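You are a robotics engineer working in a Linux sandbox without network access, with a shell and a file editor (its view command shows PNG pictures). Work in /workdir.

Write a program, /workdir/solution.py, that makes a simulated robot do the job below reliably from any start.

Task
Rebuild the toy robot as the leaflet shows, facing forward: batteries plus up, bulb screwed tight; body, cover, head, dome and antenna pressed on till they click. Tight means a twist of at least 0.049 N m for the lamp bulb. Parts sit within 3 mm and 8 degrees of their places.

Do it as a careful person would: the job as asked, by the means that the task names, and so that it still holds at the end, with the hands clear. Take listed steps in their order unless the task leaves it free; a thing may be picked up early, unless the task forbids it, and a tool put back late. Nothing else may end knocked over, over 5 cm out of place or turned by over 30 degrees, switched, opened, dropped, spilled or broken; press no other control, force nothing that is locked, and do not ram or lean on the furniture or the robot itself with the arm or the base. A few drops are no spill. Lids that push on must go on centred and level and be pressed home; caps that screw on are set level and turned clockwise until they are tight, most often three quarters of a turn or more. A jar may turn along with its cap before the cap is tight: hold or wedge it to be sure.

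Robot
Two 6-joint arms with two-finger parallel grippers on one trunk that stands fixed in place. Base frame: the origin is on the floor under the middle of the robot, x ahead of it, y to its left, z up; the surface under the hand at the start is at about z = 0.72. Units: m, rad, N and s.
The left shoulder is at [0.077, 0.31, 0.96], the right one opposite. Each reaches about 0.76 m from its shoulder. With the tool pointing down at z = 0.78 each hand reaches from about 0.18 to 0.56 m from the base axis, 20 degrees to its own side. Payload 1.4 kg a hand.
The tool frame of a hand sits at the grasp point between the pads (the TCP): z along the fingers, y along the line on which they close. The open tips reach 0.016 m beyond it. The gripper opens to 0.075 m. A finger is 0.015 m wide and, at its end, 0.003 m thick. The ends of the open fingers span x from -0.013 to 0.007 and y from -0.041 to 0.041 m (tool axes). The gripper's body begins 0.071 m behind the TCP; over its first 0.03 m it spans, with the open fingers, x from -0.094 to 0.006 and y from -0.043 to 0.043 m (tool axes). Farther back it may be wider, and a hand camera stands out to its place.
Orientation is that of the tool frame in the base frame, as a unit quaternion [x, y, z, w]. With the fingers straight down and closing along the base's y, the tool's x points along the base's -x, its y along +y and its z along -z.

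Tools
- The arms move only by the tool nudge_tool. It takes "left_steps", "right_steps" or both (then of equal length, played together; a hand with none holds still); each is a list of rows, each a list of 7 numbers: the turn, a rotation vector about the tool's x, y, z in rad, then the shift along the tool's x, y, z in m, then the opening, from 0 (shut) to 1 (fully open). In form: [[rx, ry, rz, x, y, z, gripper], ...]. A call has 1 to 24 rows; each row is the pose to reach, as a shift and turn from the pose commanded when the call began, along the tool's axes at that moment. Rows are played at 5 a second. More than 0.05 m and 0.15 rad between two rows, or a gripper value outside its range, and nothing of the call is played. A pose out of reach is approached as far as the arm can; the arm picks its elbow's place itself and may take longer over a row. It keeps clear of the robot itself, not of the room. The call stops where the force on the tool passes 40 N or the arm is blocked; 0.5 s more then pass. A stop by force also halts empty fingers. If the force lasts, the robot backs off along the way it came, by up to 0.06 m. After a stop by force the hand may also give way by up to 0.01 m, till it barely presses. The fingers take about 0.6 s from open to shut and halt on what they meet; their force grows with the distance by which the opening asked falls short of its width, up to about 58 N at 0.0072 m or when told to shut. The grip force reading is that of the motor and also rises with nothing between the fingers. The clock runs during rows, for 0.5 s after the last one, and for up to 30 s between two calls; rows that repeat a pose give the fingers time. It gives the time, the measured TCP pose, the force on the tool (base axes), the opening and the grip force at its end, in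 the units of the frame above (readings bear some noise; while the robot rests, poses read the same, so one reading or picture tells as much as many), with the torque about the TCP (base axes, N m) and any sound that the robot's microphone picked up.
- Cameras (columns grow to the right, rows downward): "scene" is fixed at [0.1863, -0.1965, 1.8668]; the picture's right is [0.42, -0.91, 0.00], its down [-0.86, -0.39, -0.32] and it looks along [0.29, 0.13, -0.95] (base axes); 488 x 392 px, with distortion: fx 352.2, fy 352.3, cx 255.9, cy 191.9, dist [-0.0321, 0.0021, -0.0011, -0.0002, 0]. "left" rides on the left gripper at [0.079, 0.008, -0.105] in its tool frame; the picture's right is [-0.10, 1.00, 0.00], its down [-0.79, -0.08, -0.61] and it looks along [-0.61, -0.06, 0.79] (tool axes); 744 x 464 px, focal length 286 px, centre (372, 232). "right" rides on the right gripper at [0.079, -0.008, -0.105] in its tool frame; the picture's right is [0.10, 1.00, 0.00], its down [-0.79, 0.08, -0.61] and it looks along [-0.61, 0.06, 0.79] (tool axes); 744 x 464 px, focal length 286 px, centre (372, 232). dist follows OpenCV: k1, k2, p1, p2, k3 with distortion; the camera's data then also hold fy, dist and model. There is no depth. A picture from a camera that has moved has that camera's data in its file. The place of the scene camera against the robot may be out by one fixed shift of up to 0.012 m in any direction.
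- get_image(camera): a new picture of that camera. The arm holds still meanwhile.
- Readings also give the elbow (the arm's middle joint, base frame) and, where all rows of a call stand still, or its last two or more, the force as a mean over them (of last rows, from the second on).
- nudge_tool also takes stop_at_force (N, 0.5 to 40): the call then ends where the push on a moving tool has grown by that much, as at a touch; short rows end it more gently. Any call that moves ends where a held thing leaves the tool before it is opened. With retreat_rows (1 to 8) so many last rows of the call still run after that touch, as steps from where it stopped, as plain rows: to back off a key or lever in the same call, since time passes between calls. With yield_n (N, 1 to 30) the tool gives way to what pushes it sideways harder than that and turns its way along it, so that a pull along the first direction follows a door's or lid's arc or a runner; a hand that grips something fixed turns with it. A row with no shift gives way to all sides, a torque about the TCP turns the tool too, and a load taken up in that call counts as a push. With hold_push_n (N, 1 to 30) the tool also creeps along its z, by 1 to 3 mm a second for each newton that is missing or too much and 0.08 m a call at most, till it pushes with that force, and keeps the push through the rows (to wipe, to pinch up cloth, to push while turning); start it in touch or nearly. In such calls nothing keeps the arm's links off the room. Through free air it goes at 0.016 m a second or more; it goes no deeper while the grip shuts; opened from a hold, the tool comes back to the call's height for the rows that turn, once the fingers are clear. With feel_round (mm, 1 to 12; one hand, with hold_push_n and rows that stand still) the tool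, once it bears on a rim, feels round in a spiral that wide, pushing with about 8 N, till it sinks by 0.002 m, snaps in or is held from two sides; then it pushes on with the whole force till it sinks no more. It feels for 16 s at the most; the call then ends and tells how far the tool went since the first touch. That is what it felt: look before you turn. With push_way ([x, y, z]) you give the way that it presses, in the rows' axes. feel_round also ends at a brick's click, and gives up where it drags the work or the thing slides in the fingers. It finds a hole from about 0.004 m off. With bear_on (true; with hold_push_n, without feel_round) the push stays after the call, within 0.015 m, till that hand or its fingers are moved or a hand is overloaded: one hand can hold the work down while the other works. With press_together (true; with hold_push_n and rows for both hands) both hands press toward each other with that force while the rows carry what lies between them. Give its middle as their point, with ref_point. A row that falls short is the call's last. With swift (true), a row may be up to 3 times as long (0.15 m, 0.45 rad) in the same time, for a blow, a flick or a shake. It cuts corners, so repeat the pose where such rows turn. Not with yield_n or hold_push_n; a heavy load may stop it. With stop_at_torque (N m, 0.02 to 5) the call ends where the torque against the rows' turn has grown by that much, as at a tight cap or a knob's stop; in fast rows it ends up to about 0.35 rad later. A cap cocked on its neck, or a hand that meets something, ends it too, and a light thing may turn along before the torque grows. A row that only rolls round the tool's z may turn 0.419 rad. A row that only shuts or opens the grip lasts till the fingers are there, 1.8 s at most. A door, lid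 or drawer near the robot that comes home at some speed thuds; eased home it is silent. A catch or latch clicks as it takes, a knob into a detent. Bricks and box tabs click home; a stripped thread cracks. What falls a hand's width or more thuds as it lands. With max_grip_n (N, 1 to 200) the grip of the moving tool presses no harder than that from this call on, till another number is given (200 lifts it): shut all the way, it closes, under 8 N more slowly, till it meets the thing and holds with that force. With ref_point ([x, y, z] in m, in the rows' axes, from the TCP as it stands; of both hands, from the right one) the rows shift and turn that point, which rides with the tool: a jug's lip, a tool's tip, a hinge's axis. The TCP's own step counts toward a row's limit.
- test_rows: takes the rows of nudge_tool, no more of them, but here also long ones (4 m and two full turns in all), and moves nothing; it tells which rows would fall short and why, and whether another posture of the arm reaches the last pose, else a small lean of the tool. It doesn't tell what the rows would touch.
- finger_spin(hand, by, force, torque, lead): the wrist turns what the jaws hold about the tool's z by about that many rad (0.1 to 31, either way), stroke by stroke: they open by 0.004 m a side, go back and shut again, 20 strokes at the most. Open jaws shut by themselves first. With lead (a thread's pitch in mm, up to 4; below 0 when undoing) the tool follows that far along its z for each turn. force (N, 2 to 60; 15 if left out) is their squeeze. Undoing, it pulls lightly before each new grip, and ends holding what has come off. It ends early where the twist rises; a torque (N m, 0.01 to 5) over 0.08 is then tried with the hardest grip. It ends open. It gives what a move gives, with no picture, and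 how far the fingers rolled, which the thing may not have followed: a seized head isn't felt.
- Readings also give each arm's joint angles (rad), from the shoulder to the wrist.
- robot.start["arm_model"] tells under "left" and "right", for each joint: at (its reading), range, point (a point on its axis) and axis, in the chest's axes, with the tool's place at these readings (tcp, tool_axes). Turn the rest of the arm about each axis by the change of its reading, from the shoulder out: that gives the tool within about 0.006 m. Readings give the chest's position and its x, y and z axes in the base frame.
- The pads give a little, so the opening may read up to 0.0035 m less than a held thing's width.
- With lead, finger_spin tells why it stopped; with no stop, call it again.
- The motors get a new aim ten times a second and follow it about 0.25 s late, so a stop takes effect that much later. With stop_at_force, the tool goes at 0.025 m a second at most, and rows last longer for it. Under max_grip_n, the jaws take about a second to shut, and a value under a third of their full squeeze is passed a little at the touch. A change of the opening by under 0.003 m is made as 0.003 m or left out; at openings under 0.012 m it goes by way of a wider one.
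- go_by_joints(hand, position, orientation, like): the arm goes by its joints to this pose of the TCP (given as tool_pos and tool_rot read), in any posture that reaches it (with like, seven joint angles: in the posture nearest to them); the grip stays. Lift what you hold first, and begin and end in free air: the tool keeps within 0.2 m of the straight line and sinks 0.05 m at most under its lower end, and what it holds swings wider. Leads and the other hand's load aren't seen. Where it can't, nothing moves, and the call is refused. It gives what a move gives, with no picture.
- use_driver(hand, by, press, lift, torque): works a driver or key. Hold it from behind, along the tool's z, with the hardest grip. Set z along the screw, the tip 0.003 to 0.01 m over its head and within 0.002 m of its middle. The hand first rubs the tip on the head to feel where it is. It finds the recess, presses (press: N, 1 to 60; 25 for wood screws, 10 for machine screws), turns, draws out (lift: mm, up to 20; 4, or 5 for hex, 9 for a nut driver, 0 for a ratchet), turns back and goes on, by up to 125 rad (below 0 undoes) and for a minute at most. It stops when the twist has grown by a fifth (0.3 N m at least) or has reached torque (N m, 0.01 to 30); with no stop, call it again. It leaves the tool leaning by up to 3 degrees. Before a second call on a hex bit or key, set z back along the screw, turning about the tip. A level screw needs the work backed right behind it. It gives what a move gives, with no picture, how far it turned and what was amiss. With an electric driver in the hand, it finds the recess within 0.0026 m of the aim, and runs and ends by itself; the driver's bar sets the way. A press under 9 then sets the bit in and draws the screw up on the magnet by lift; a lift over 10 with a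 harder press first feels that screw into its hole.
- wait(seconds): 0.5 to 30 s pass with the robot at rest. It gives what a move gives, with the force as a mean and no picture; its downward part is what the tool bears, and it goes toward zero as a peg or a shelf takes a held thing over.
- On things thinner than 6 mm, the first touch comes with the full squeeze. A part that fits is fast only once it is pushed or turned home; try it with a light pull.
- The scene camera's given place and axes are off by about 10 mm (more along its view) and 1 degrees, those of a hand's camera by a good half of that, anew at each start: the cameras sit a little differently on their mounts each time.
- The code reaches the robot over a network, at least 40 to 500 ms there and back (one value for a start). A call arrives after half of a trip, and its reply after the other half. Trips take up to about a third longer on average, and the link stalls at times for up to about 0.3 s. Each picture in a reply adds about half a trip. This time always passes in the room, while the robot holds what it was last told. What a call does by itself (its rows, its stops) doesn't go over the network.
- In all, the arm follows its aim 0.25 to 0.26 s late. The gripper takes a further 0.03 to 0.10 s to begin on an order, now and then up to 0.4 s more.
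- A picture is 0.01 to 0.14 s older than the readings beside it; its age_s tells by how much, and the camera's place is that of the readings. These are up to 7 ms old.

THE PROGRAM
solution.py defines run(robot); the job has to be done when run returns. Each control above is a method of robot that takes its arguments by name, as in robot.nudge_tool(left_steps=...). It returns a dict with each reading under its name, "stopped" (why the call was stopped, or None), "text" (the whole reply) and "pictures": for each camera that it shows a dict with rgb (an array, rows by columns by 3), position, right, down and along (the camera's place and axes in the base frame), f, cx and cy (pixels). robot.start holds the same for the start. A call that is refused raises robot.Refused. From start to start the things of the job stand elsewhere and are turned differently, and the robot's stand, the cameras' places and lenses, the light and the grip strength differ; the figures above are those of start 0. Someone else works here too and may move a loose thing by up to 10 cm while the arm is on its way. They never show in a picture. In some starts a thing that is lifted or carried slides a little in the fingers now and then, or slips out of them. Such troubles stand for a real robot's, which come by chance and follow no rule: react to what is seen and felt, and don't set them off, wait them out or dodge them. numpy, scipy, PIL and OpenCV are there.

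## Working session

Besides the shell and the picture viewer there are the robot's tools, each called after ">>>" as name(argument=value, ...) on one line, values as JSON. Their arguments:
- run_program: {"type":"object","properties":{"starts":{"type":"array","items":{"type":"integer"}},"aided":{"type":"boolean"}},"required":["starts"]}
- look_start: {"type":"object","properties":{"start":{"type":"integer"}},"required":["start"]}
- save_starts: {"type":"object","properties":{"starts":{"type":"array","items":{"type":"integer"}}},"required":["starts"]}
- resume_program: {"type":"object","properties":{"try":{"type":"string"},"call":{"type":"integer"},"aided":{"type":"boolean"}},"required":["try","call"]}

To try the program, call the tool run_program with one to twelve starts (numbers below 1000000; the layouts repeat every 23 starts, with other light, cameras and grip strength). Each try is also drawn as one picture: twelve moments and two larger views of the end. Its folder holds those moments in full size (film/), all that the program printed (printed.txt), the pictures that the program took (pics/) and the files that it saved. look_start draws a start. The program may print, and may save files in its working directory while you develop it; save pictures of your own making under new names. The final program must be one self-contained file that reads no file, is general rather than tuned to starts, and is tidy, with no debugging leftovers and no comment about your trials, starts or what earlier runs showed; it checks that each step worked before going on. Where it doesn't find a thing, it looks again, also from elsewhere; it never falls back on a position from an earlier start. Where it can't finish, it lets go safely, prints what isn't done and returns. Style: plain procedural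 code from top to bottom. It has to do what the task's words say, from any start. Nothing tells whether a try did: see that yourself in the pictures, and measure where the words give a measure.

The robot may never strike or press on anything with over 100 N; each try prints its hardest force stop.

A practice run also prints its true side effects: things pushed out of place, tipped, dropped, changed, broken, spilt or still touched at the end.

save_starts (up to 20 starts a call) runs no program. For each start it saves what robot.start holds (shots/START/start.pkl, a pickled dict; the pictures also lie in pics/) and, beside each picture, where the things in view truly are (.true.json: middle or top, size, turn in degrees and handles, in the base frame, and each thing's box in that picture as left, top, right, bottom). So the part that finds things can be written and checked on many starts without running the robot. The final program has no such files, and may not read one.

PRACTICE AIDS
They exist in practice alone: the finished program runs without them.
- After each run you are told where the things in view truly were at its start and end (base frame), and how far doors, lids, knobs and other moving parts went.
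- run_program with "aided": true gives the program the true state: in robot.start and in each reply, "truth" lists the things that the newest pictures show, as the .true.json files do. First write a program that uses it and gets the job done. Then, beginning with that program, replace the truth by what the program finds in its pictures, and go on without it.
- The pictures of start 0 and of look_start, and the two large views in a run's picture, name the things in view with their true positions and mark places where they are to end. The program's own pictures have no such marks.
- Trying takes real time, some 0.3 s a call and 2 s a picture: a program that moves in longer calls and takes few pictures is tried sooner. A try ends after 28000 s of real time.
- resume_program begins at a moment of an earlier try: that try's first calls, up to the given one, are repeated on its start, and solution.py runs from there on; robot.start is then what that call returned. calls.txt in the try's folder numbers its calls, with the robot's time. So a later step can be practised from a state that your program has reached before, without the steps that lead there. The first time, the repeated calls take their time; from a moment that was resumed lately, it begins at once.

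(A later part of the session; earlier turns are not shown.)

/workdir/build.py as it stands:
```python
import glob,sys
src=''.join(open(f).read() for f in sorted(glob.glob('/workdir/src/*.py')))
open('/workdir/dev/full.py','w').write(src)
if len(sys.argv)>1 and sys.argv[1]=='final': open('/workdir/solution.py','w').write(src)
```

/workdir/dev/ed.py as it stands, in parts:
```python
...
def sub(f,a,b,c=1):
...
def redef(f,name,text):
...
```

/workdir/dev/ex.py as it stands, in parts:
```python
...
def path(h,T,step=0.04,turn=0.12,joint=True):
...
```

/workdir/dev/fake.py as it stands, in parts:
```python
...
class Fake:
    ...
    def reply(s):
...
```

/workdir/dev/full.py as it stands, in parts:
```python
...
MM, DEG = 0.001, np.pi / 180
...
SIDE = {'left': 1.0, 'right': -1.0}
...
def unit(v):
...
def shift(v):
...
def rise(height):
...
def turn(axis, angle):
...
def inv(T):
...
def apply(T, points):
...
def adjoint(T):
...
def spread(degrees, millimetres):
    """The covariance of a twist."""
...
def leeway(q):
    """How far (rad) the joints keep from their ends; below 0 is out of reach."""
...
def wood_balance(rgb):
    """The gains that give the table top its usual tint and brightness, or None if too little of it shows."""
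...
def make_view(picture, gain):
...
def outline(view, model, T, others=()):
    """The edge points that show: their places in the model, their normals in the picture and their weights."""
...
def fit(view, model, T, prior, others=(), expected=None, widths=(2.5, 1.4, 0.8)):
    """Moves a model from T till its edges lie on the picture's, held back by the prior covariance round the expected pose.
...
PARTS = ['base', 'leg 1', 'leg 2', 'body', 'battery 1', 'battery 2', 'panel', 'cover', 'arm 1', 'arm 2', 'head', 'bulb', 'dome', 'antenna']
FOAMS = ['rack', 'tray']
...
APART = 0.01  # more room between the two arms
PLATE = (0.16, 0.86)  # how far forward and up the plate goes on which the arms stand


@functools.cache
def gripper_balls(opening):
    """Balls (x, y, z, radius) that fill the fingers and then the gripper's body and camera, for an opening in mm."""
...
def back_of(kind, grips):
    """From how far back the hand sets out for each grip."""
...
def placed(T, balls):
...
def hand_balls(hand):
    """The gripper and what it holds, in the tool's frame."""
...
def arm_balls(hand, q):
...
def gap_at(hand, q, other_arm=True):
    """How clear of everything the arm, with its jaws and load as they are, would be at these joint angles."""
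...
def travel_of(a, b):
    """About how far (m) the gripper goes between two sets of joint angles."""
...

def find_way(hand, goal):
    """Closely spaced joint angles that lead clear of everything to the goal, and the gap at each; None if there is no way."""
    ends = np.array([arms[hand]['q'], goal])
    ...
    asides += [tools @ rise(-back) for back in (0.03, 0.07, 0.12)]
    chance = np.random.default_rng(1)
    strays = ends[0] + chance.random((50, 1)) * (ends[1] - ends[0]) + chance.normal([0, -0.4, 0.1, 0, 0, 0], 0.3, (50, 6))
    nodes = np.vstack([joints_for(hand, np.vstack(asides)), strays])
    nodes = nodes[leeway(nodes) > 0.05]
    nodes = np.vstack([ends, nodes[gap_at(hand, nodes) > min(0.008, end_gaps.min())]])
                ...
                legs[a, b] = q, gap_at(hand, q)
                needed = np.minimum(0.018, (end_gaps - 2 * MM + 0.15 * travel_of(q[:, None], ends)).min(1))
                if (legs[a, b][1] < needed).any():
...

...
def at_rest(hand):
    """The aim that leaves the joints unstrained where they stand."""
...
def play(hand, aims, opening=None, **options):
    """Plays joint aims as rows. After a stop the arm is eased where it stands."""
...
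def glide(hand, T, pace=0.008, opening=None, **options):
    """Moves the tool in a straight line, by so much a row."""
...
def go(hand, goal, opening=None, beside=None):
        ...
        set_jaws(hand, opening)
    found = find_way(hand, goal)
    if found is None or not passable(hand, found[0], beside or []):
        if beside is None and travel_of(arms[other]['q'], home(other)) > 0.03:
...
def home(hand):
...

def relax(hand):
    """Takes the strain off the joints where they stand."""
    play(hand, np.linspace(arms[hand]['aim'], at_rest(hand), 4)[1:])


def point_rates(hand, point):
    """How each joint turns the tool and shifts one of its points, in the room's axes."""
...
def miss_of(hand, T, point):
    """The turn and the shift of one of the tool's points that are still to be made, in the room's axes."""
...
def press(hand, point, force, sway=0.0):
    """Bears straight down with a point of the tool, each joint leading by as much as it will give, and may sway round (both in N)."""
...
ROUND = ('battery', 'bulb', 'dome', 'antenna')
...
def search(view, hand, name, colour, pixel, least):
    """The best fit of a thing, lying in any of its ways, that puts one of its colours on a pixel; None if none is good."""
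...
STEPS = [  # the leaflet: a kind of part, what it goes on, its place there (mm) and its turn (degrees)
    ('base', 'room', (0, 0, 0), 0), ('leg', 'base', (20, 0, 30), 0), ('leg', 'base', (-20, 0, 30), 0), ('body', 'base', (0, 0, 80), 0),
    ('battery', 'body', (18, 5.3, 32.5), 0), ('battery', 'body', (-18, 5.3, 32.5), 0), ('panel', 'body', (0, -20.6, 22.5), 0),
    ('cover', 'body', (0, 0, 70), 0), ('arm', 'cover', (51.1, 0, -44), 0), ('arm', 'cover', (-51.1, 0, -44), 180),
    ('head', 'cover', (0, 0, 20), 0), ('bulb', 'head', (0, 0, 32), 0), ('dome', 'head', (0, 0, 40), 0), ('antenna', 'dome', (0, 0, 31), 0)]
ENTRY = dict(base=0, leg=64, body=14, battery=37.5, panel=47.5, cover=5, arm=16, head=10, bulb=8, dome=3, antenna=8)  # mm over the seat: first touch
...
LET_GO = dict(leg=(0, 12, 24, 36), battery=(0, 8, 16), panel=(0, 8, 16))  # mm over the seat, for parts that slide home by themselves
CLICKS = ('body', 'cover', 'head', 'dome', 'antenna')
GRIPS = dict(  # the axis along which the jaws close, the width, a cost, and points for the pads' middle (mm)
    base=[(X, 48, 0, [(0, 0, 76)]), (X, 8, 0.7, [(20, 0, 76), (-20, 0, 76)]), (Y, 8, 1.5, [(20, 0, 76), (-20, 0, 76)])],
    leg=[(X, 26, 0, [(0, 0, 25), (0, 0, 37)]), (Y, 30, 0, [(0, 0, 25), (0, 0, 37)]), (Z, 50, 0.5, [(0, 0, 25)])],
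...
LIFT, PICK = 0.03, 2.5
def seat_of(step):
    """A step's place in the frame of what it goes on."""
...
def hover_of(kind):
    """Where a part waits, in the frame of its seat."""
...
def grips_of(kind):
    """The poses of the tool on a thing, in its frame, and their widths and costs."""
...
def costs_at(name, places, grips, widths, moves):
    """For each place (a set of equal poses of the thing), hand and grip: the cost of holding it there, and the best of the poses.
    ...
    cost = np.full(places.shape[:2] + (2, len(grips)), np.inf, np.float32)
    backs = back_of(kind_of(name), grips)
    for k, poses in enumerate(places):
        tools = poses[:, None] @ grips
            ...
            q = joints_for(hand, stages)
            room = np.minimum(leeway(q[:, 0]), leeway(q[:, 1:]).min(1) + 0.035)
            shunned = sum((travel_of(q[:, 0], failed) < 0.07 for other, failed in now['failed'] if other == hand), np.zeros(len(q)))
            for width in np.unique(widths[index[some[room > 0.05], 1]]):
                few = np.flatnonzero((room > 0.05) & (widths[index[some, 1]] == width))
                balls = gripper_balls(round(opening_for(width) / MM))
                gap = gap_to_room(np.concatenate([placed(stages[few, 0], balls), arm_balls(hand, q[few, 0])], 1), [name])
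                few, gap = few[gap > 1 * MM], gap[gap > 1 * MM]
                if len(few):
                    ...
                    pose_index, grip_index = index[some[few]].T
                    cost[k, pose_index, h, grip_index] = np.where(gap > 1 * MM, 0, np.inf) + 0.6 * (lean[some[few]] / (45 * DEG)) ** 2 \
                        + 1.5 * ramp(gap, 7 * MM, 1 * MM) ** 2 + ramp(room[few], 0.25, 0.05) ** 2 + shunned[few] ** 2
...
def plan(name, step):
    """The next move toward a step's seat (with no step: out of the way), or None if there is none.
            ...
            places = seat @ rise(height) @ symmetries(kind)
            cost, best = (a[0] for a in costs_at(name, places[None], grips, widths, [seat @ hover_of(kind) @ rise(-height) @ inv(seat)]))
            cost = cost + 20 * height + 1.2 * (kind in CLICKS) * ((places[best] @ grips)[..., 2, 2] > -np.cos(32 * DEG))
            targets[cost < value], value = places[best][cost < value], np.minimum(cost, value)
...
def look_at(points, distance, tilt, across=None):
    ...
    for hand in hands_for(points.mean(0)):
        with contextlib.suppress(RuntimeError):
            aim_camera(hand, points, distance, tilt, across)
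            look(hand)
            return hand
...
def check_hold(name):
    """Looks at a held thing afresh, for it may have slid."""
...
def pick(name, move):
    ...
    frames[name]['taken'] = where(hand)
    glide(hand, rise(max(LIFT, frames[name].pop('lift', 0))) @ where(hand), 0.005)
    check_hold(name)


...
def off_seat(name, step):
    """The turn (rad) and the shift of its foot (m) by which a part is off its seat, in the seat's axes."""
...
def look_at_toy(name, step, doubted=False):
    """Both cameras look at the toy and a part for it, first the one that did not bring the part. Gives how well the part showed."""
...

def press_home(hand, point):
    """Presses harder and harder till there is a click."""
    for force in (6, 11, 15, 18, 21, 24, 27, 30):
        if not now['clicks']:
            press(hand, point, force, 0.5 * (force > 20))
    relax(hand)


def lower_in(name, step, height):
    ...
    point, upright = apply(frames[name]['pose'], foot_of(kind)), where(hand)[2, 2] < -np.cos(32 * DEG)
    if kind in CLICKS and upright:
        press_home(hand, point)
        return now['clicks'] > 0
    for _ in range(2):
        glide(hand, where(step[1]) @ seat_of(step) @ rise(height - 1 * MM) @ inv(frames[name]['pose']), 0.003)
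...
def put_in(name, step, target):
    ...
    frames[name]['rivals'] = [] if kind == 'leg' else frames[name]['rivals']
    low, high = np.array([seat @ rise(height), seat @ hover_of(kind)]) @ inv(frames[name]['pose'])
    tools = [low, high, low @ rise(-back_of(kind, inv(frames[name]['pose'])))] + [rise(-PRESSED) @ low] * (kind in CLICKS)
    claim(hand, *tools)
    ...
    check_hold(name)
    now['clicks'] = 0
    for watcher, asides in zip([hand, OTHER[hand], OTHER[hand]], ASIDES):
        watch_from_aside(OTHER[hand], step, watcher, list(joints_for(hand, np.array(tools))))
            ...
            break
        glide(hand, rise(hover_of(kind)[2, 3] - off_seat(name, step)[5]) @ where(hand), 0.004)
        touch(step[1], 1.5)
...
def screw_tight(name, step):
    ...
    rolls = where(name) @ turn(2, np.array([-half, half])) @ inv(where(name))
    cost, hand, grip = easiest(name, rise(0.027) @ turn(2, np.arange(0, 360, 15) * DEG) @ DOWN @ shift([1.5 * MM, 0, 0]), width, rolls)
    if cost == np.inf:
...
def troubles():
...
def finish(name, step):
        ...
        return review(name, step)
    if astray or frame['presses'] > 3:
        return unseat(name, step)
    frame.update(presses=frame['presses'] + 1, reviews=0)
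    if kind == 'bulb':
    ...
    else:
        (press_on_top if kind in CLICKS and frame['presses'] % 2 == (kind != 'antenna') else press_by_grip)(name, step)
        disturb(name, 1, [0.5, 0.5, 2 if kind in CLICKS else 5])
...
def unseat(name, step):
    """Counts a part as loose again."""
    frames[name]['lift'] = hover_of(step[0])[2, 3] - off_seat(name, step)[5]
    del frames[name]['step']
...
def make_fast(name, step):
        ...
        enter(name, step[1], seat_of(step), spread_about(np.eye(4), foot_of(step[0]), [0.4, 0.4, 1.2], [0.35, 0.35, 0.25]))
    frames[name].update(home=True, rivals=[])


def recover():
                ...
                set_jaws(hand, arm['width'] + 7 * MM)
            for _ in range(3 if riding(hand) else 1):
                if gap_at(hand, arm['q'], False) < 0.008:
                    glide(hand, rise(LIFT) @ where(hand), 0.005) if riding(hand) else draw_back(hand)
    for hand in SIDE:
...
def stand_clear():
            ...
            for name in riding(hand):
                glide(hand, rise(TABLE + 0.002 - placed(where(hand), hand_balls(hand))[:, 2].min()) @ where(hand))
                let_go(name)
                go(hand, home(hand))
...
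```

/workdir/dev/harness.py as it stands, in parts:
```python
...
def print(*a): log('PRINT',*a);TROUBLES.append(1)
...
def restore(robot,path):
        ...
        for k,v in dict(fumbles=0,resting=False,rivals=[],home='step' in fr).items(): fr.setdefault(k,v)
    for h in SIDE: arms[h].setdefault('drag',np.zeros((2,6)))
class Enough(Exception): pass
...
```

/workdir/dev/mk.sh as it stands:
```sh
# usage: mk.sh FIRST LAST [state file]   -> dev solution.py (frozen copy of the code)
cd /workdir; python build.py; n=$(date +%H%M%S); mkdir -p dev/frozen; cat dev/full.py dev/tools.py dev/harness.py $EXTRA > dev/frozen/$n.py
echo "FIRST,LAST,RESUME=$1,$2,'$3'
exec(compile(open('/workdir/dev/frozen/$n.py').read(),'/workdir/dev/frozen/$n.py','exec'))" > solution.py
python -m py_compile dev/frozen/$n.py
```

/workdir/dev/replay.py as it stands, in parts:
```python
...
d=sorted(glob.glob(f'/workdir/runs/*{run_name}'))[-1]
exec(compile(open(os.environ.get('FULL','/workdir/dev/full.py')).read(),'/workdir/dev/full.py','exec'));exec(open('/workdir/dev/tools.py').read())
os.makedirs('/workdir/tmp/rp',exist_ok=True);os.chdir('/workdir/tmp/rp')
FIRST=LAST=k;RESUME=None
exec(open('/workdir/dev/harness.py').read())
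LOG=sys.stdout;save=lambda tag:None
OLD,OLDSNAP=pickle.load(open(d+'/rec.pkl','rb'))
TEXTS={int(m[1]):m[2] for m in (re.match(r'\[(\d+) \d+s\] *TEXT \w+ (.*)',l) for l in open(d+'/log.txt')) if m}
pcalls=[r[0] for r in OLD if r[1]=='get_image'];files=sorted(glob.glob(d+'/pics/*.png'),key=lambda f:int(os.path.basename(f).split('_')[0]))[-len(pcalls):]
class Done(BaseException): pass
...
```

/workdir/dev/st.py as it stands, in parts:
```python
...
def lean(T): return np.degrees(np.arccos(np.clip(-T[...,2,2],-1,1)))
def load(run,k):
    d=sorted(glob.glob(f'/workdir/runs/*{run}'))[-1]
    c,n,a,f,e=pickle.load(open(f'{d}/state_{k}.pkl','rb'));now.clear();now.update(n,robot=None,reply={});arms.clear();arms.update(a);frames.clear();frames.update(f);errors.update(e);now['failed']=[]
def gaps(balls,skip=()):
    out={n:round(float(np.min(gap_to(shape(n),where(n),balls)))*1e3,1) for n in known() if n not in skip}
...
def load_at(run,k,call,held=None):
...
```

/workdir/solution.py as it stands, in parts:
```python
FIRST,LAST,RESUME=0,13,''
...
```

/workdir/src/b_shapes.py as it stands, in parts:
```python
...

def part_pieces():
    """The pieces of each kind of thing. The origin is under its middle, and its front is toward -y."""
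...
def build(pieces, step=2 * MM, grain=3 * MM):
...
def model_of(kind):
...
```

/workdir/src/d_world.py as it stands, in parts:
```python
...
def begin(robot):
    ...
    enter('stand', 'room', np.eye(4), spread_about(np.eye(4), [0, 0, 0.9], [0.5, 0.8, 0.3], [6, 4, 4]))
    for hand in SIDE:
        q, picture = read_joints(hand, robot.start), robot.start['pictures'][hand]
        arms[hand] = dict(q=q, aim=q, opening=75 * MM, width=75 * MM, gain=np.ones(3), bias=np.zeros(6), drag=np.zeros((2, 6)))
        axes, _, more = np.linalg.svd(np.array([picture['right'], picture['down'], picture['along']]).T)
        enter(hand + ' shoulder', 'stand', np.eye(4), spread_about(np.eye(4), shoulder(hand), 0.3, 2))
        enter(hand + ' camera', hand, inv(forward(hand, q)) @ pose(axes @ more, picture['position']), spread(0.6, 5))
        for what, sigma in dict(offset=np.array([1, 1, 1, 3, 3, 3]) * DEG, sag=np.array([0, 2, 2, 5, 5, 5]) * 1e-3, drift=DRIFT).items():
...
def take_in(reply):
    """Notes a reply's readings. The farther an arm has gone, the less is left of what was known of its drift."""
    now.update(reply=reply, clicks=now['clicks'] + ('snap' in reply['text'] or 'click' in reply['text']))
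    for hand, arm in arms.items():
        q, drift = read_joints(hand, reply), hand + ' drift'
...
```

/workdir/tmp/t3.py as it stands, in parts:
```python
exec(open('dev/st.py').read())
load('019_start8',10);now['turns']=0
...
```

```bash
cd /workdir; export OMP_NUM_THREADS=1 OPENBLAS_NUM_THREADS=1; cp -r src dev/src_022; sed -n 1,66p src/d_world.py | grep -n -A14 "def begin"; python - <<'E'
import sys;sys.path.insert(0,'/workdir/dev')
from ed import *
# ways
sub('e','def find_way(hand, goal):\n    """Closely spaced joint angles that lead clear of everything to the goal, and the gap at each; None if there is no way."""',
 'def find_way(hand, goal, margin):\n    """Closely spaced joint angles that lead clear of everything to the goal, and the gap at each; None if there is no way."""')
sub('e',"""    chance = np.random.default_rng(1)
    strays = ends[0] + chance.random((50, 1)) * (ends[1] - ends[0]) + chance.normal([0, -0.4, 0.1, 0, 0, 0], 0.3, (50, 6))
    nodes = np.vstack([joints_for(hand, np.vstack(asides)), strays])
""","""    raised = [ends + angle * np.array([0, -1, 0.6, 0, 0, 0]) for angle in (0.1, 0.25)]
    strays = ends[0] + CHANCE.random((50, 1)) * (ends[1] - ends[0]) + CHANCE.normal([0, -0.4, 0.1, 0, 0, 0], 0.3, (50, 6))
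    nodes = np.vstack([joints_for(hand, np.vstack(asides)), *raised, strays, *arms[hand]['trail']])
""")
sub('e',"needed = np.minimum(0.018, (end_gaps - 2 * MM + 0.15 * travel_of(q[:, None], ends)).min(1))","needed = np.minimum(margin, (end_gaps - 2 * MM + 8 * margin * travel_of(q[:, None], ends)).min(1))")
sub('e',"PLATE = (0.16, 0.86)  # how far forward and up the plate goes on which the arms stand\n","PLATE = (0.16, 0.86)  # how far forward and up the plate goes on which the arms stand\nCHANCE = np.random.default_rng(1)\n")
sub('f',"    found = find_way(hand, goal)\n","    found = find_way(hand, goal, 0.018) or find_way(hand, goal, 0.011)\n")
sub('f',"drag=np.zeros((2, 6)))\n\n\ndef home","drag=np.zeros((2, 6)),\n               trail=[*arm['trail'][-8:], *way[::len(way) // 8 + 1]])\n\n\ndef home")
redef('f','relax','''def relax(hand):
    """Takes the strain off the joints where they stand. After a click it bears down a little, so as not to pull the catch open."""
    give = point_rates(hand, TIPS)[5] / STIFFNESS
    play(hand, np.linspace(arms[hand]['aim'], at_rest(hand) - 3.0 * give * (now['clicks'] > 0), 9 if now['clicks'] else 4)[1:])
''')
sub('d',"""    now.update(reply=reply, clicks=now['clicks'] + ('snap' in reply['text'] or 'click' in reply['text']))
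""","""    sounds = reply['text'].partition('heard:')[2]
    now.update(reply=reply, clicks=(now['clicks'] or 'snap' in sounds or 'click' in sounds) and 'pop' not in sounds)
""")
# pressing
redef('i','press_home','''def press_home(hand, point):
    """Presses harder and harder till there is a click."""
    with contextlib.suppress(RuntimeError):
        for force in (6, 11, 15, 18, 21, 24, 27, 30):
            if not now['clicks']:
                press(hand, point, force, 0.5 * (force > 20))
    relax(hand)
''')
sub('i',"""    if kind in CLICKS and upright:
        press_home(hand, point)
        return now['clicks'] > 0
""","""    if kind in PRESSED_HELD and upright:
        press_home(hand, point)
        if not now['clicks']:
            look_at_toy(name, step)
        return now['clicks'] or off_seat(name, step)[5] < IN[kind] * MM
""")
sub('h',"CLICKS = ('body', 'cover', 'head', 'dome', 'antenna')\n","CLICKS = ('body', 'cover', 'head', 'dome', 'antenna')\nPRESSED_HELD = ('cover', 'head', 'antenna')  # the others are let go and then pressed on top\n")
sub('h',"1.2 * (kind in CLICKS) *","1.2 * (kind in PRESSED_HELD) *")
sub('i',"[rise(-PRESSED) @ low] * (kind in CLICKS)","[rise(-PRESSED) @ low] * (kind in PRESSED_HELD)")
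sub('j',"(press_on_top if kind in CLICKS and frame['presses'] % 2 == (kind != 'antenna') else press_by_grip)(name, step)","(press_on_top if kind in CLICKS and kind != 'antenna' else press_by_grip)(name, step)")
sub('j',"    frames[name].update(home=True, rivals=[])\n","    frames[name].update(home=True, rivals=[])\n    now['clicks'] = False\n")
sub('i',"    now['clicks'] = 0\n","    now['clicks'] = False\n")
sub('f',"(now['clicks'] > 0)","now['clicks']")
# lifting
sub('i',"""    glide(hand, rise(max(LIFT, frames[name].pop('lift', 0))) @ where(hand), 0.005)
    check_hold(name)
""","""    above = rise(max(LIFT, frames[name].pop('lift', 0))) @ where(hand)
    glide(hand, above, 0.005)
    if miss_of(hand, above, TIPS)[5] > 0.007:
        dip(hand, TIPS, -miss_of(hand, above, TIPS)[5])
    check_hold(name)
""")
# a held thing is not given up for a hair's breadth
sub('h',"    backs = back_of(kind_of(name), grips)\n","    backs, held = back_of(kind_of(name), grips), frames[name]['on'] in SIDE\n    least_room, least_gap = (0.02, -1.5 * MM) if held else (0.05, 1 * MM)\n")
sub('h',"some[room > 0.05]","some[room > least_room]")
sub('h',"(room > 0.05) &","(room > least_room) &")
sub('h',"few, gap = few[gap > 1 * MM], gap[gap > 1 * MM]","few, gap = few[gap > least_gap], gap[gap > least_gap]")
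sub('h',"np.where(gap > 1 * MM, 0, np.inf) + 0.6","np.where(gap > least_gap, 2 * (gap < 1 * MM), np.inf) + 0.6")
# bulb
sub('i',"rise(0.027) @ turn(2, np.arange(0, 360, 15) * DEG)","rise(0.0305) @ turn(2, np.arange(0, 360, 15) * DEG)")
sub('j',"""    if astray or frame['presses'] > 3:
        return unseat(name, step)
""","""    if (astray or frame['presses'] > 3) and 'tight' not in frame:
        return unseat(name, step)
""")
# recover
sub('j',"""            for _ in range(3 if riding(hand) else 1):
                if gap_at(hand, arm['q'], False) < 0.008:
""","""            for k in range(3 if riding(hand) else 1):
                if gap_at(hand, arm['q'], False) < (0.02 if riding(hand) and not k else 0.008):
""")
sub('j',"""    for hand in SIDE:
        with contextlib.suppress(*troubles()):
            if hand != now.get('worker') and travel_of(arms[hand]['q'], home(hand)) > 0.03:
                go(hand, home(hand), beside=[])
""","""    helper = OTHER[now['worker']]
    for hand in (helper, now['worker'], helper):
        with contextlib.suppress(*troubles()):
            if travel_of(arms[helper]['q'], home(helper)) > 0.03:
                go(hand, home(hand), beside=[])
""")
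sub('j',"""                glide(hand, rise(TABLE + 0.002 - placed(where(hand), hand_balls(hand))[:, 2].min()) @ where(hand))
""","""                with contextlib.suppress(RuntimeError):
                    glide(hand, rise(TABLE + 0.002 - placed(where(hand), hand_balls(hand))[:, 2].min()) @ where(hand), stop_at_force=12)
""")
E
grep -n "now.update(robot\|arms\[hand\] = \|clicks" src/d_world.py; grep -h "heard" runs/022_*/log.txt | sed 's/^[^T]*TEXT //' | cut -c1-200 | sort | uniq -c
```

```text
51:def begin(robot):
52-    now.clear()
53-    now.update(robot=robot, reply=robot.start, P=np.zeros((SIZE, SIZE)), clicks=0, turns=0, failed=[], trying=[])
54-    frames.clear()
55-    enter('stand', 'room', np.eye(4), spread_about(np.eye(4), [0, 0, 0.9], [0.5, 0.8, 0.3], [6, 4, 4]))
56-    for hand in SIDE:
57-        q, picture = read_joints(hand, robot.start), robot.start['pictures'][hand]
58-        arms[hand] = dict(q=q, aim=q, opening=75 * MM, width=75 * MM, gain=np.ones(3), bias=np.zeros(6), drag=np.zeros((2, 6)))
59-        axes, _, more = np.linalg.svd(np.array([picture['right'], picture['down'], picture['along']]).T)
60-        enter(hand + ' shoulder', 'stand', np.eye(4), spread_about(np.eye(4), shoulder(hand), 0.3, 2))
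61-        enter(hand + ' camera', hand, inv(forward(hand, q)) @ pose(axes @ more, picture['position']), spread(0.6, 5))
62-        for what, sigma in dict(offset=np.array([1, 1, 1, 3, 3, 3]) * DEG, sag=np.array([0, 2, 2, 5, 5, 5]) * 1e-3, drift=DRIFT).items():
63-            errors[f'{hand} {what}'] = np.zeros(6)
64-            loosen(f'{hand} {what}', np.diag(sigma ** 2))
65-
53:    now.update(robot=robot, reply=robot.start, P=np.zeros((SIZE, SIZE)), clicks=0, turns=0, failed=[], trying=[])
58:        arms[hand] = dict(q=q, aim=q, opening=75 * MM, width=75 * MM, gain=np.ones(3), bias=np.zeros(6), drag=np.zeros((2, 6)))
70:    now.update(reply=reply, clicks=(now['clicks'] or 'snap' in sounds or 'click' in sounds) and 'pop' not in sounds)
      2 nudge_tool heard: pop
     36 nudge_tool heard: snap
      1 nudge_tool heard: thud / stops so far: 2
      1 nudge_tool left hand out of reach, approached as far as the arm can: row 4 (row 4: the arm would meet the robot's body; short by 0.004 m and 0.017 rad) / heard: snap
      1 nudge_tool right hand out of reach, approached as far as the arm can: row 10 (row 10: the arm would meet the robot's body; short by 0.007 m and 0.017 rad) / heard: snap
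```

```bash
cd /workdir; export OMP_NUM_THREADS=1 OPENBLAS_NUM_THREADS=1; sed -i "s/now\['clicks'\]/now['clicked']/g; s/clicks=0, turns=0/clicked=False, worker='left', turns=0/; s/clicks=(now/clicked=(now/; s/bias=np.zeros(6), drag=np.zeros((2, 6)))/bias=np.zeros(6), drag=np.zeros((2, 6)), trail=[])/" src/*.py; python - <<'E'
import sys;sys.path.insert(0,'/workdir/dev')
from ed import *
sub('j',"""    if (astray or frame['presses'] > 3) and 'tight' not in frame:
        return unseat(name, step)
""","""    if astray or frame['presses'] > 3:
        return unseat(name, step)
""")
sub('j','''    """Counts a part as loose again."""
''','''    """Counts a part as loose again, unless a thread holds it."""
    if 'tight' in frames[name] and off_seat(name, step)[5] < 3 * MM:
        raise RuntimeError('the bulb does not get tight')
''')
s=open('dev/harness.py').read()
s=s.replace("arms[h].setdefault('drag',np.zeros((2,6)))","arms[h].setdefault('drag',np.zeros((2,6)));arms[h].setdefault('trail',[]);now['clicked']=False;now.setdefault('worker','left')")
open('dev/harness.py','w').write(s)
s=open('dev/st.py').read()
s=s.replace("now['failed']=[]\ndef gaps","now['failed']=[];now['clicked']=False;[a.setdefault('trail',[]) for a in arms.values()]\ndef gaps")
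open('dev/st.py','w').write(s)
E
grep -n "clicks\b" src/*.py dev/t_plan.py | head; python build.py; cat > tmp/a.py <<'E'
exec(open('dev/st.py').read())
load_at('022_start0',12,1098,('dome','right'))
for m in (0.018,0.011): print([find_way('left',home('left'),m) is not None for _ in range(6)])
load_at('022_start6',9,516,('arm 2','right'))
step=STEPS[9];seat=where(step[1])@seat_of(step)
g=joints_for('right',seat@hover_of('arm')@inv(frames['arm 2']['pose']))
for m in (0.018,0.011): print([find_way('right',g,m) is not None for _ in range(6)])
for run,c in (('022_start21',603),('022_start21',626),('022_start20',616),('022_start20',639),('022_start20',664)):
    load_at(run,9,c,('arm 2','right'));m=plan('arm 2',step);print(m and (m['cost'],m['last']))
E
python tmp/a.py
```

```text
[False, False, False, False, False, False]
[True, False, False, False, False, False]
[True, True, True, True, True, True]
[True, True, True, True, True, True]
(np.float64(1.4592362642288208), np.True_)
None
(np.float64(1.406445026397705), np.True_)
(np.float64(1.4570811986923218), np.True_)
(np.float64(2.112436056137085), np.True_)
```

```bash
cd /workdir; export OMP_NUM_THREADS=1 OPENBLAS_NUM_THREADS=1; cat > tmp/a.py <<'E'
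exec(open('dev/st.py').read())
step=STEPS[9]
for run,c in (('022_start21',603),('022_start21',626),('022_start20',664)):
    load_at(run,9,c,('arm 2','right'));seat=where(step[1])@seat_of(step)
    for T in (seat,seat@rise(.003),seat@hover_of('arm')):
        tool=T@inv(frames['arm 2']['pose']);q=joints_for('right',np.array([tool,tool@rise(-.03)]))
        print(np.round(leeway(q),2),gaps(placed(tool,gripper_balls(46)),['arm 2']),gaps(placed(tool@rise(-.03),gripper_balls(46)),['arm 2']),gaps(arm_balls('right',q[0])))
load('022_start21',9)
grips,widths,extra=grips_of('arm');seat=where(step[1])@seat_of(step)
a=costs_at('arm 2',where('arm 2')[None,None],grips,widths,[rise(LIFT)])[0][0]+extra
b=costs_at('arm 2',seat[None,None],grips,widths,[seat@hover_of('arm')@inv(seat)])[0][0]
for w in np.unique(widths): print(w,[(np.isfinite(x[:,widths==w]).sum(1)) for x in (a,b,a+b)])
E
python tmp/a.py
```

```text
[0.15 0.02] {'body': 19.3, 'battery 2': 18.5, 'panel': 23.2, 'cover': 4.4} {} {}
[0.14 0.01] {'body': 22.3, 'battery 2': 20.9, 'panel': 25.5, 'cover': 7.4} {} {}
[ 0.01 -0.16] {} {} {}
[ 0.11 -0.03] {'body': 18.9, 'battery 2': 18.2, 'panel': 23.0, 'cover': 4.1} {} {}
[ 0.1  -0.05] {'body': 21.9, 'battery 2': 20.5, 'panel': 25.3, 'cover': 7.1} {} {}
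[-0.05 -0.23] {} {} {}
[0.15 0.01] {'body': 17.3, 'battery 1': 16.5, 'panel': 22.9, 'cover': 2.2} {} {}
[0.14 0.  ] {'body': 20.2, 'battery 1': 18.7, 'panel': 24.9, 'cover': 5.2} {} {}
[-0.   -0.17] {} {} {}
0.015 [array([0, 0]), array([40, 12]), array([0, 0])]
0.018000000000000002 [array([0, 0]), array([144,  39]), array([0, 0])]
0.04 [array([ 0, 29]), array([17, 32]), array([0, 1])]
```

```bash
cd /workdir; export OMP_NUM_THREADS=1 OPENBLAS_NUM_THREADS=1; cat > tmp/a.py <<'E'
exec(open('dev/st.py').read())
step=STEPS[9]
for run,c in (('022_start21',626),):
    load_at(run,9,c,('arm 2','right'));seat=where(step[1])@seat_of(step)
    for T in (seat,seat@hover_of('arm')):
        tool=T@inv(frames['arm 2']['pose']);q=joints_for('right',np.array([tool,tool@rise(-.03)]));print(np.round(q,2),np.round(tool[:3,2:],3).T)
load('022_start21',9)
grips,widths,extra=grips_of('arm')
for w in (0.018,0.04):
  for g in grips[np.isclose(widths,w)]:
    tool=where('arm 2')@g
    if lean(tool)<70 and tool[0,2]>-.1 and abs(np.linalg.norm(g[:3,3]-np.array([.021 if w<.02 else .011,0,.07]))-.009)<.001:
        q=joints_for('right',np.array([tool,rise(.03)@tool,tool@rise(-.03)]));t2=seat@g;q2=joints_for('right',np.array([t2,seat@hover_of('arm')@g]));q3=joints_for('left',np.array([t2,seat@hover_of('arm')@g]))
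        if leeway(q[0])>-.15: print(w,np.round(tool[:3,2],2),np.round(tool[:3,0],2),np.round(leeway(q),2),np.round(q[0],2),'seat',np.round(leeway(q2),2),np.round(leeway(q3),2),gaps(placed(tool,gripper_balls(round(w*1e3)+7)),['arm 2']))
print(np.round(where('arm 2'),2))
E
python tmp/a.py
```

```text
[[ 0.68  0.75  1.07  1.43 -0.46 -1.63]
 [ 0.66  0.77  0.92  1.57 -0.45 -1.66]] [[-0.31  0.27 -0.91]
 [ 0.36  0.    0.91]]
[[ 0.68  0.8   0.86  1.58 -0.46 -1.63]
 [ 0.66  0.88  0.61  1.76 -0.45 -1.66]] [[-0.31  0.27 -0.91]
 [ 0.37  0.01  0.94]]
0.04 [ 0.4   0.04 -0.92] [-0.92 -0.02 -0.4 ] [0.29 0.19 0.37] [ 0.03  1.1   0.79  0.85 -0.04  0.07] seat [0.18 0.04] [-1.03 -1.01] {'rack': 1.7}
0.04 [ 0.52  0.04 -0.86] [-0.86 -0.01 -0.52] [0.65 0.59 0.73] [ 0.03  0.94  1.15  0.53 -0.04  0.07] seat [ 0.14 -0.01] [-1.03 -1.01] {'rack': 1.5}
0.04 [ 0.62  0.04 -0.78] [-0.78 -0.01 -0.62] [0.9  0.86 0.99] [ 0.03  0.84  1.4   0.25 -0.03  0.07] seat [ 0.07 -0.07] [-1.03 -1.01] {'rack': 1.5}
0.04 [ 0.72  0.04 -0.69] [-0.69 -0.   -0.72] [1.1  1.07 1.2 ] [ 0.04  0.77  1.6  -0.01 -0.03  0.08] seat [-0.01 -0.16] [-1.03 -1.02] {'rack': 1.5}
0.04 [ 0.8   0.04 -0.59] [-0.59  0.01 -0.8 ] [1.26 1.24 1.17] [ 0.04  0.74  1.76 -0.28 -0.02  0.08] seat [-0.13 -0.28] [-1.03 -1.02] {'rack': 1.5, 'dome': 21.1}
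0.04 [ 0.87  0.04 -0.48] [-0.48  0.01 -0.87] [1.   1.09 0.97] [ 0.04  0.74  1.89 -0.54 -0.01  0.08] seat [-0.29 -0.46] [-1.03 -1.02] {'rack': 1.5, 'dome': 3.4}
0.04 [ 0.93  0.04 -0.37] [-0.37  0.02 -0.93] [0.73 0.82 0.69] [ 0.04  0.78  1.99 -0.8  -0.01  0.08] seat [-0.51 -0.79] [-1.06 -1.1 ] {'rack': 1.6, 'dome': -11.4}
[[ 0.03  1.   -0.02  0.62]
 [-1.    0.03 -0.03 -0.26]
 [-0.03  0.02  1.    0.74]
 [ 0.    0.    0.    1.  ]]
```

```bash
cd /workdir; export OMP_NUM_THREADS=1 OPENBLAS_NUM_THREADS=1; python - <<'E'
import sys;sys.path.insert(0,'/workdir/dev')
from ed import *
redef('h','hover_of','''def hover_of(kind, share=1.0):
    """Where a part waits, in the frame of its seat, with this share of the usual room."""
    return shift([0.008 * share * (kind == 'arm'), 0, ENTRY[kind] * MM + share * dict(dome=0.03, base=0.02, cover=0.02).get(kind, 0.012)])
''')
sub('h',"""            cost, best = (a[0] for a in costs_at(name, places[None], grips, widths, [seat @ hover_of(kind) @ rise(-height) @ inv(seat)]))
""","""            hover = seat @ hover_of(kind, 0.45 if holder in SIDE else 1) @ rise(-height) @ inv(seat)
            cost, best = (a[0] for a in costs_at(name, places[None], grips, widths, [hover]))
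""")
sub('i',"""    low, high = np.array([seat @ rise(height), seat @ hover_of(kind)]) @ inv(frames[name]['pose'])
""","""    hovers = np.array([hover_of(kind, share) for share in (1, 0.8, 0.6, 0.45)])
    hover = hovers[np.argmax(np.minimum(leeway(joints_for(hand, seat @ hovers @ inv(frames[name]['pose']))), 0))]
    low, high = np.array([seat @ rise(height), seat @ hover]) @ inv(frames[name]['pose'])
""")
sub('i',"glide(hand, rise(hover_of(kind)[2, 3] - off_seat(name, step)[5]) @ where(hand), 0.004)","glide(hand, rise(hover[2, 3] - off_seat(name, step)[5]) @ where(hand), 0.004)")
E
python build.py; cat > tmp/a.py <<'E'
exec(open('dev/st.py').read())
step=STEPS[9]
for run,c in (('022_start21',603),('022_start21',626),('022_start20',616),('022_start20',639),('022_start20',664)):
    load_at(run,9,c,('arm 2','right'));m=plan('arm 2',step);print(m and (m['cost'],m['last']))
E
python tmp/a.py
```

```text
(np.float64(1.422073483467102), np.True_)
None
(np.float64(1.2739319801330566), np.True_)
(np.float64(1.4570811986923218), np.True_)
(np.float64(2.112436056137085), np.True_)
```

```bash
cd /workdir; export OMP_NUM_THREADS=1 OPENBLAS_NUM_THREADS=1; python - <<'E'
import sys;sys.path.insert(0,'/workdir/dev')
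from ed import *
sub('h',"room = np.minimum(leeway(q[:, 0]), leeway(q[:, 1:]).min(1) + 0.035)","room = (leeway(q) + [0, 0.1 if held else 0.035, *[0.035] * len(moves)]).min(1)")
E
python build.py; python tmp/a.py
cat > dev/calib.py <<'E'
"""usage: calib.py KIND : tries every number in the kind's lines of part_pieces against recorded pictures"""
exec(open('/workdir/dev/st.py').read())
import sys,re,random
kind=sys.argv[1];N=int(sys.argv[2]) if len(sys.argv)>2 else 36
src=open('/workdir/src/b_shapes.py').read();src=src[src.index('def part_pieces'):];src=src[:src.index('\n\n\n')]
cands=[]
for d in sorted(glob.glob('/workdir/runs/019_*')+glob.glob('/workdir/runs/022_*')+glob.glob('/workdir/runs/02[3-9]_*')):
    if not os.path.exists(d+'/rec.pkl'): continue
    REC,SNAP=pickle.load(open(d+'/rec.pkl','rb'));calls=[r[0] for r in REC if r[1]=='get_image'];files=sorted(glob.glob(d+'/pics/*.png'),key=lambda f:int(os.path.basename(f).split('_')[0]))[-len(calls):]
    mine=[]
    for c,(h,v,W,w,sc) in SNAP.items():
        for n in W:
            if n in PARTS and kind_of(n)==kind and isinstance(sc,dict) and sc.get(n,0)>0.62:
                T=inv(W[h+' camera'])@W[n];p=apply(T,model_of(kind)['middle'])
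                if np.linalg.norm(p)<0.14+model_of(kind)['radius'] and 'rack' in W and np.all(np.abs(p[:2]/p[2])<[1,.6]): mine.append((files[calls.index(c)],h,v,W,w,n,T))
    cands+=mine
random.seed(1);random.shuffle(cands);data=[]
for f,h,v,W,w,n,T in cands:
    eye=W[h+' camera'];mid=apply(W[n],model_of(kind)['middle'])
    o=[(gripper_screens(round(w[x]/MM)),inv(W[x])@eye,1*MM) for x in SIDE]+[(model_of(kind_of(m))['screens'],inv(W[m])@eye,-.7*MM) for m in W if m in PARTS+FOAMS and m!=n and np.linalg.norm(apply(W[m],model_of(kind_of(m))['middle'])-mid)<0.16]
    full=outline(dict(v),model_of(kind),T)[2].sum();sh=outline(dict(v),model_of(kind),T,o)[2].sum()
    dirn=unit(apply(inv(T),np.zeros(3))-model_of(kind)['middle'])
    if sh<.6*full or sum(dirn@x[3]>.97 for x in data)>(1 if kind not in ROUND else 2): continue
    rgb=np.ascontiguousarray(cv2.imread(f)[:,:,::-1]);g=wood_balance(rgb)
    view=make_view(dict(rgb=rgb,f=v['f'],cx=v['centre'][0]+.5,cy=v['centre'][1]+.5),np.ones(3) if g is None else g)
    data.append([view,T,o,dirn])
    if len(data)>=N: break
def mk(s):
    g=dict(globals());exec(s,g);return build(g['part_pieces']()[kind])
c=shift(model_of(kind)['middle']);prior=adjoint(c)@spread(2,2)@adjoint(inv(c))
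def score(s,keep=False):
    m=mk(s);fs=[fit(v,m,T,prior,o,None,(1.4,.8,.8) if keep else (.9,)) for v,T,o,_ in data]
    if keep:
        for d,f in zip(data,fs): d[1]=f['pose']
    return np.mean([f['edges'] for f in fs])
score(src,True);base=score(src);print(kind,len(data),'pictures, edges %.3f'%base,flush=True)
lines=src.split('\n');on=False;spans=[];pos=0
for l in lines:
    t=l.strip()
    if re.match(r'(\w+) ?(\+?=)',t) or t.startswith(('for','return')): on=bool(re.match(kind+r' ?\+?= ?\[',t))
    if on: spans+=[(pos+m.start(),pos+m.end()) for m in re.finditer(r'(?<![\w.])\d+\.?\d*',l) if not re.search(r'(mark\((\d, -?)?|axis=)$',l[:m.start()]) and float(m[0])!=0]
    pos+=len(l)+1
out=[]
for a,b in spans:
    x=float(src[a:b]);best=(0,x)
    for s in (1,-1):
        for k in (1,2,3,4):
            try: y=score(src[:a]+str(round(x+s*k*.35,2))+src[b:])-base
            except Exception: break
            if y<=best[0] : break
            best=(y,x+s*k*.35)
    if best[0]>.003: print('  %+.3f'%best[0],src[max(0,a-38):a].split('\n')[-1]+'<'+src[a:b]+'->%.2f>'%best[1]+src[b:b+16].split('\n')[0],flush=True)
E
(for k in body head dome bulb antenna; do timeout 280 python dev/calib.py $k 24; done > tmp/c1.txt 2>&1 &  for k in cover arm leg battery base; do timeout 280 python dev/calib.py $k 24; done > tmp/c2.txt 2>&1; wait); cat tmp/c1.txt tmp/c2.txt
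```

```text
(np.float64(1.1237208843231201), np.True_)
(np.float64(1.5297298431396484), np.True_)
(np.float64(0.9977744817733765), np.True_)
(np.float64(1.177666187286377), np.True_)
(np.float64(1.8077480792999268), np.True_)
body 24 pictures, edges 0.809
  +0.004  = [block((-39, 39), (-18, 26.2), (0, <70->69.65>), 'red'), block
  +0.005  30.1, s * 35.6), (-18.5, 18.5), (70, <75->75.35>), 'grey', bevel
head 24 pictures, edges 0.819
  +0.022     head = [block((-25.1, 25.1), (-<22->22.35>, 22), (0, 40), 
  +0.003             mark(2, 1, (0, 0, <40->39.65>), (8.6, 8.6), '
  +0.004 12.5, 12.5), 'any'), mark(1, -1, (0, -<22->21.65>, 11.1), (24.6, 
  +0.017 1.7), axis=0), mark(1, -1, (s * 9.3, -<22->21.65>, 26.5), 6.4, 'y
dome 24 pictures, edges 0.809
bulb 24 pictures, edges 0.745
  +0.004 rod(3.9, 0, 7.6, 'any'), lathe([(5.7, <7.6->7.25>), (7.3, 12.1), 
antenna 24 pictures, edges 0.694
  +0.003         antenna=[rod(2.1, 0, <8->8.35>, 'steel'), rod(
  +0.006 na=[rod(2.1, 0, 8, 'steel'), rod(5.8, <8->8.35>, 19, 'steel'), 
  +0.004 [rod(2.1, 0, 8, 'steel'), rod(5.8, 8, <19->18.65>, 'steel'), rod(
  +0.008 ), rod(5.8, 8, 19, 'steel'), rod(1.8, <19->18.65>, 37, 'steel'), 
  +0.005 lathe(list(zip(6 * np.sin(ball), 42 - <6->5.65> * np.cos(ball))
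cover 24 pictures, edges 0.781
  +0.009 cover = [block((-38.9, 38.9), (-26.2, <26.2->25.50>), (0, 20), 'tea
  +0.004 'teal'), block((-6, 6), (-6, 6), (20, <30->30.35>), 'steel', beve
  +0.007     cover += [mark(1, -1, (x, -<26.8->27.15>, 8.5), 3.7, 'ye
  +0.003     cover += [mark(1, -1, (x, -26.8, <8.5->8.85>), 3.7, 'yellow'
  +0.004         cover += [block((s * <38.9->38.55>, s * 63), (-12,
  +0.007 cover += [block((s * 38.9, s * 63), (-<12->11.65>, 12), (2.9, 20)
  +0.003 block((s * 38.9, s * 63), (-12, 12), (<2.9->2.55>, 20), 'teal'), 
arm 24 pictures, edges 0.745
  +0.003     arm = [block((-9, <31->31.35>), (-9, 9), (64,
  +0.003     arm = [block((-9, 31), (-9, <9->9.35>), (64, 76), 'gr
  +0.003  9), (64, 76), 'grey', 3.4), rod(7.5, <19->19.35>, 64, 'grey', at
  +0.006     arm += [rod(7.8, z, z + <2.7->3.05>, 'stripe', at=(
leg 24 pictures, edges 0.800
  +0.007            leg += [mark(1, s, (0, s * <15->14.65>, z), (26, 2.7),
  +0.010 , 2.7), 'stripe')] + [mark(0, s, (s * <13->12.30>, y, z), (7, 2.7
battery 24 pictures, edges 0.775
  +0.006 d(7.1, 34.4, 47.8, 'steel'), rod(2.6, <47.8->47.45>, 49, 'steel')],
  +0.004  34.4, 47.8, 'steel'), rod(2.6, 47.8, <49->49.70>, 'steel')],
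base 24 pictures, edges 0.801
  +0.006 ), 6.3, 'yellow')] + [mark(0, s, (s * <60->60.70>, y, 13.6), 9, '
```

```bash
cd /workdir; bash dev/mk.sh 0 13
```

```text
(no output)
```

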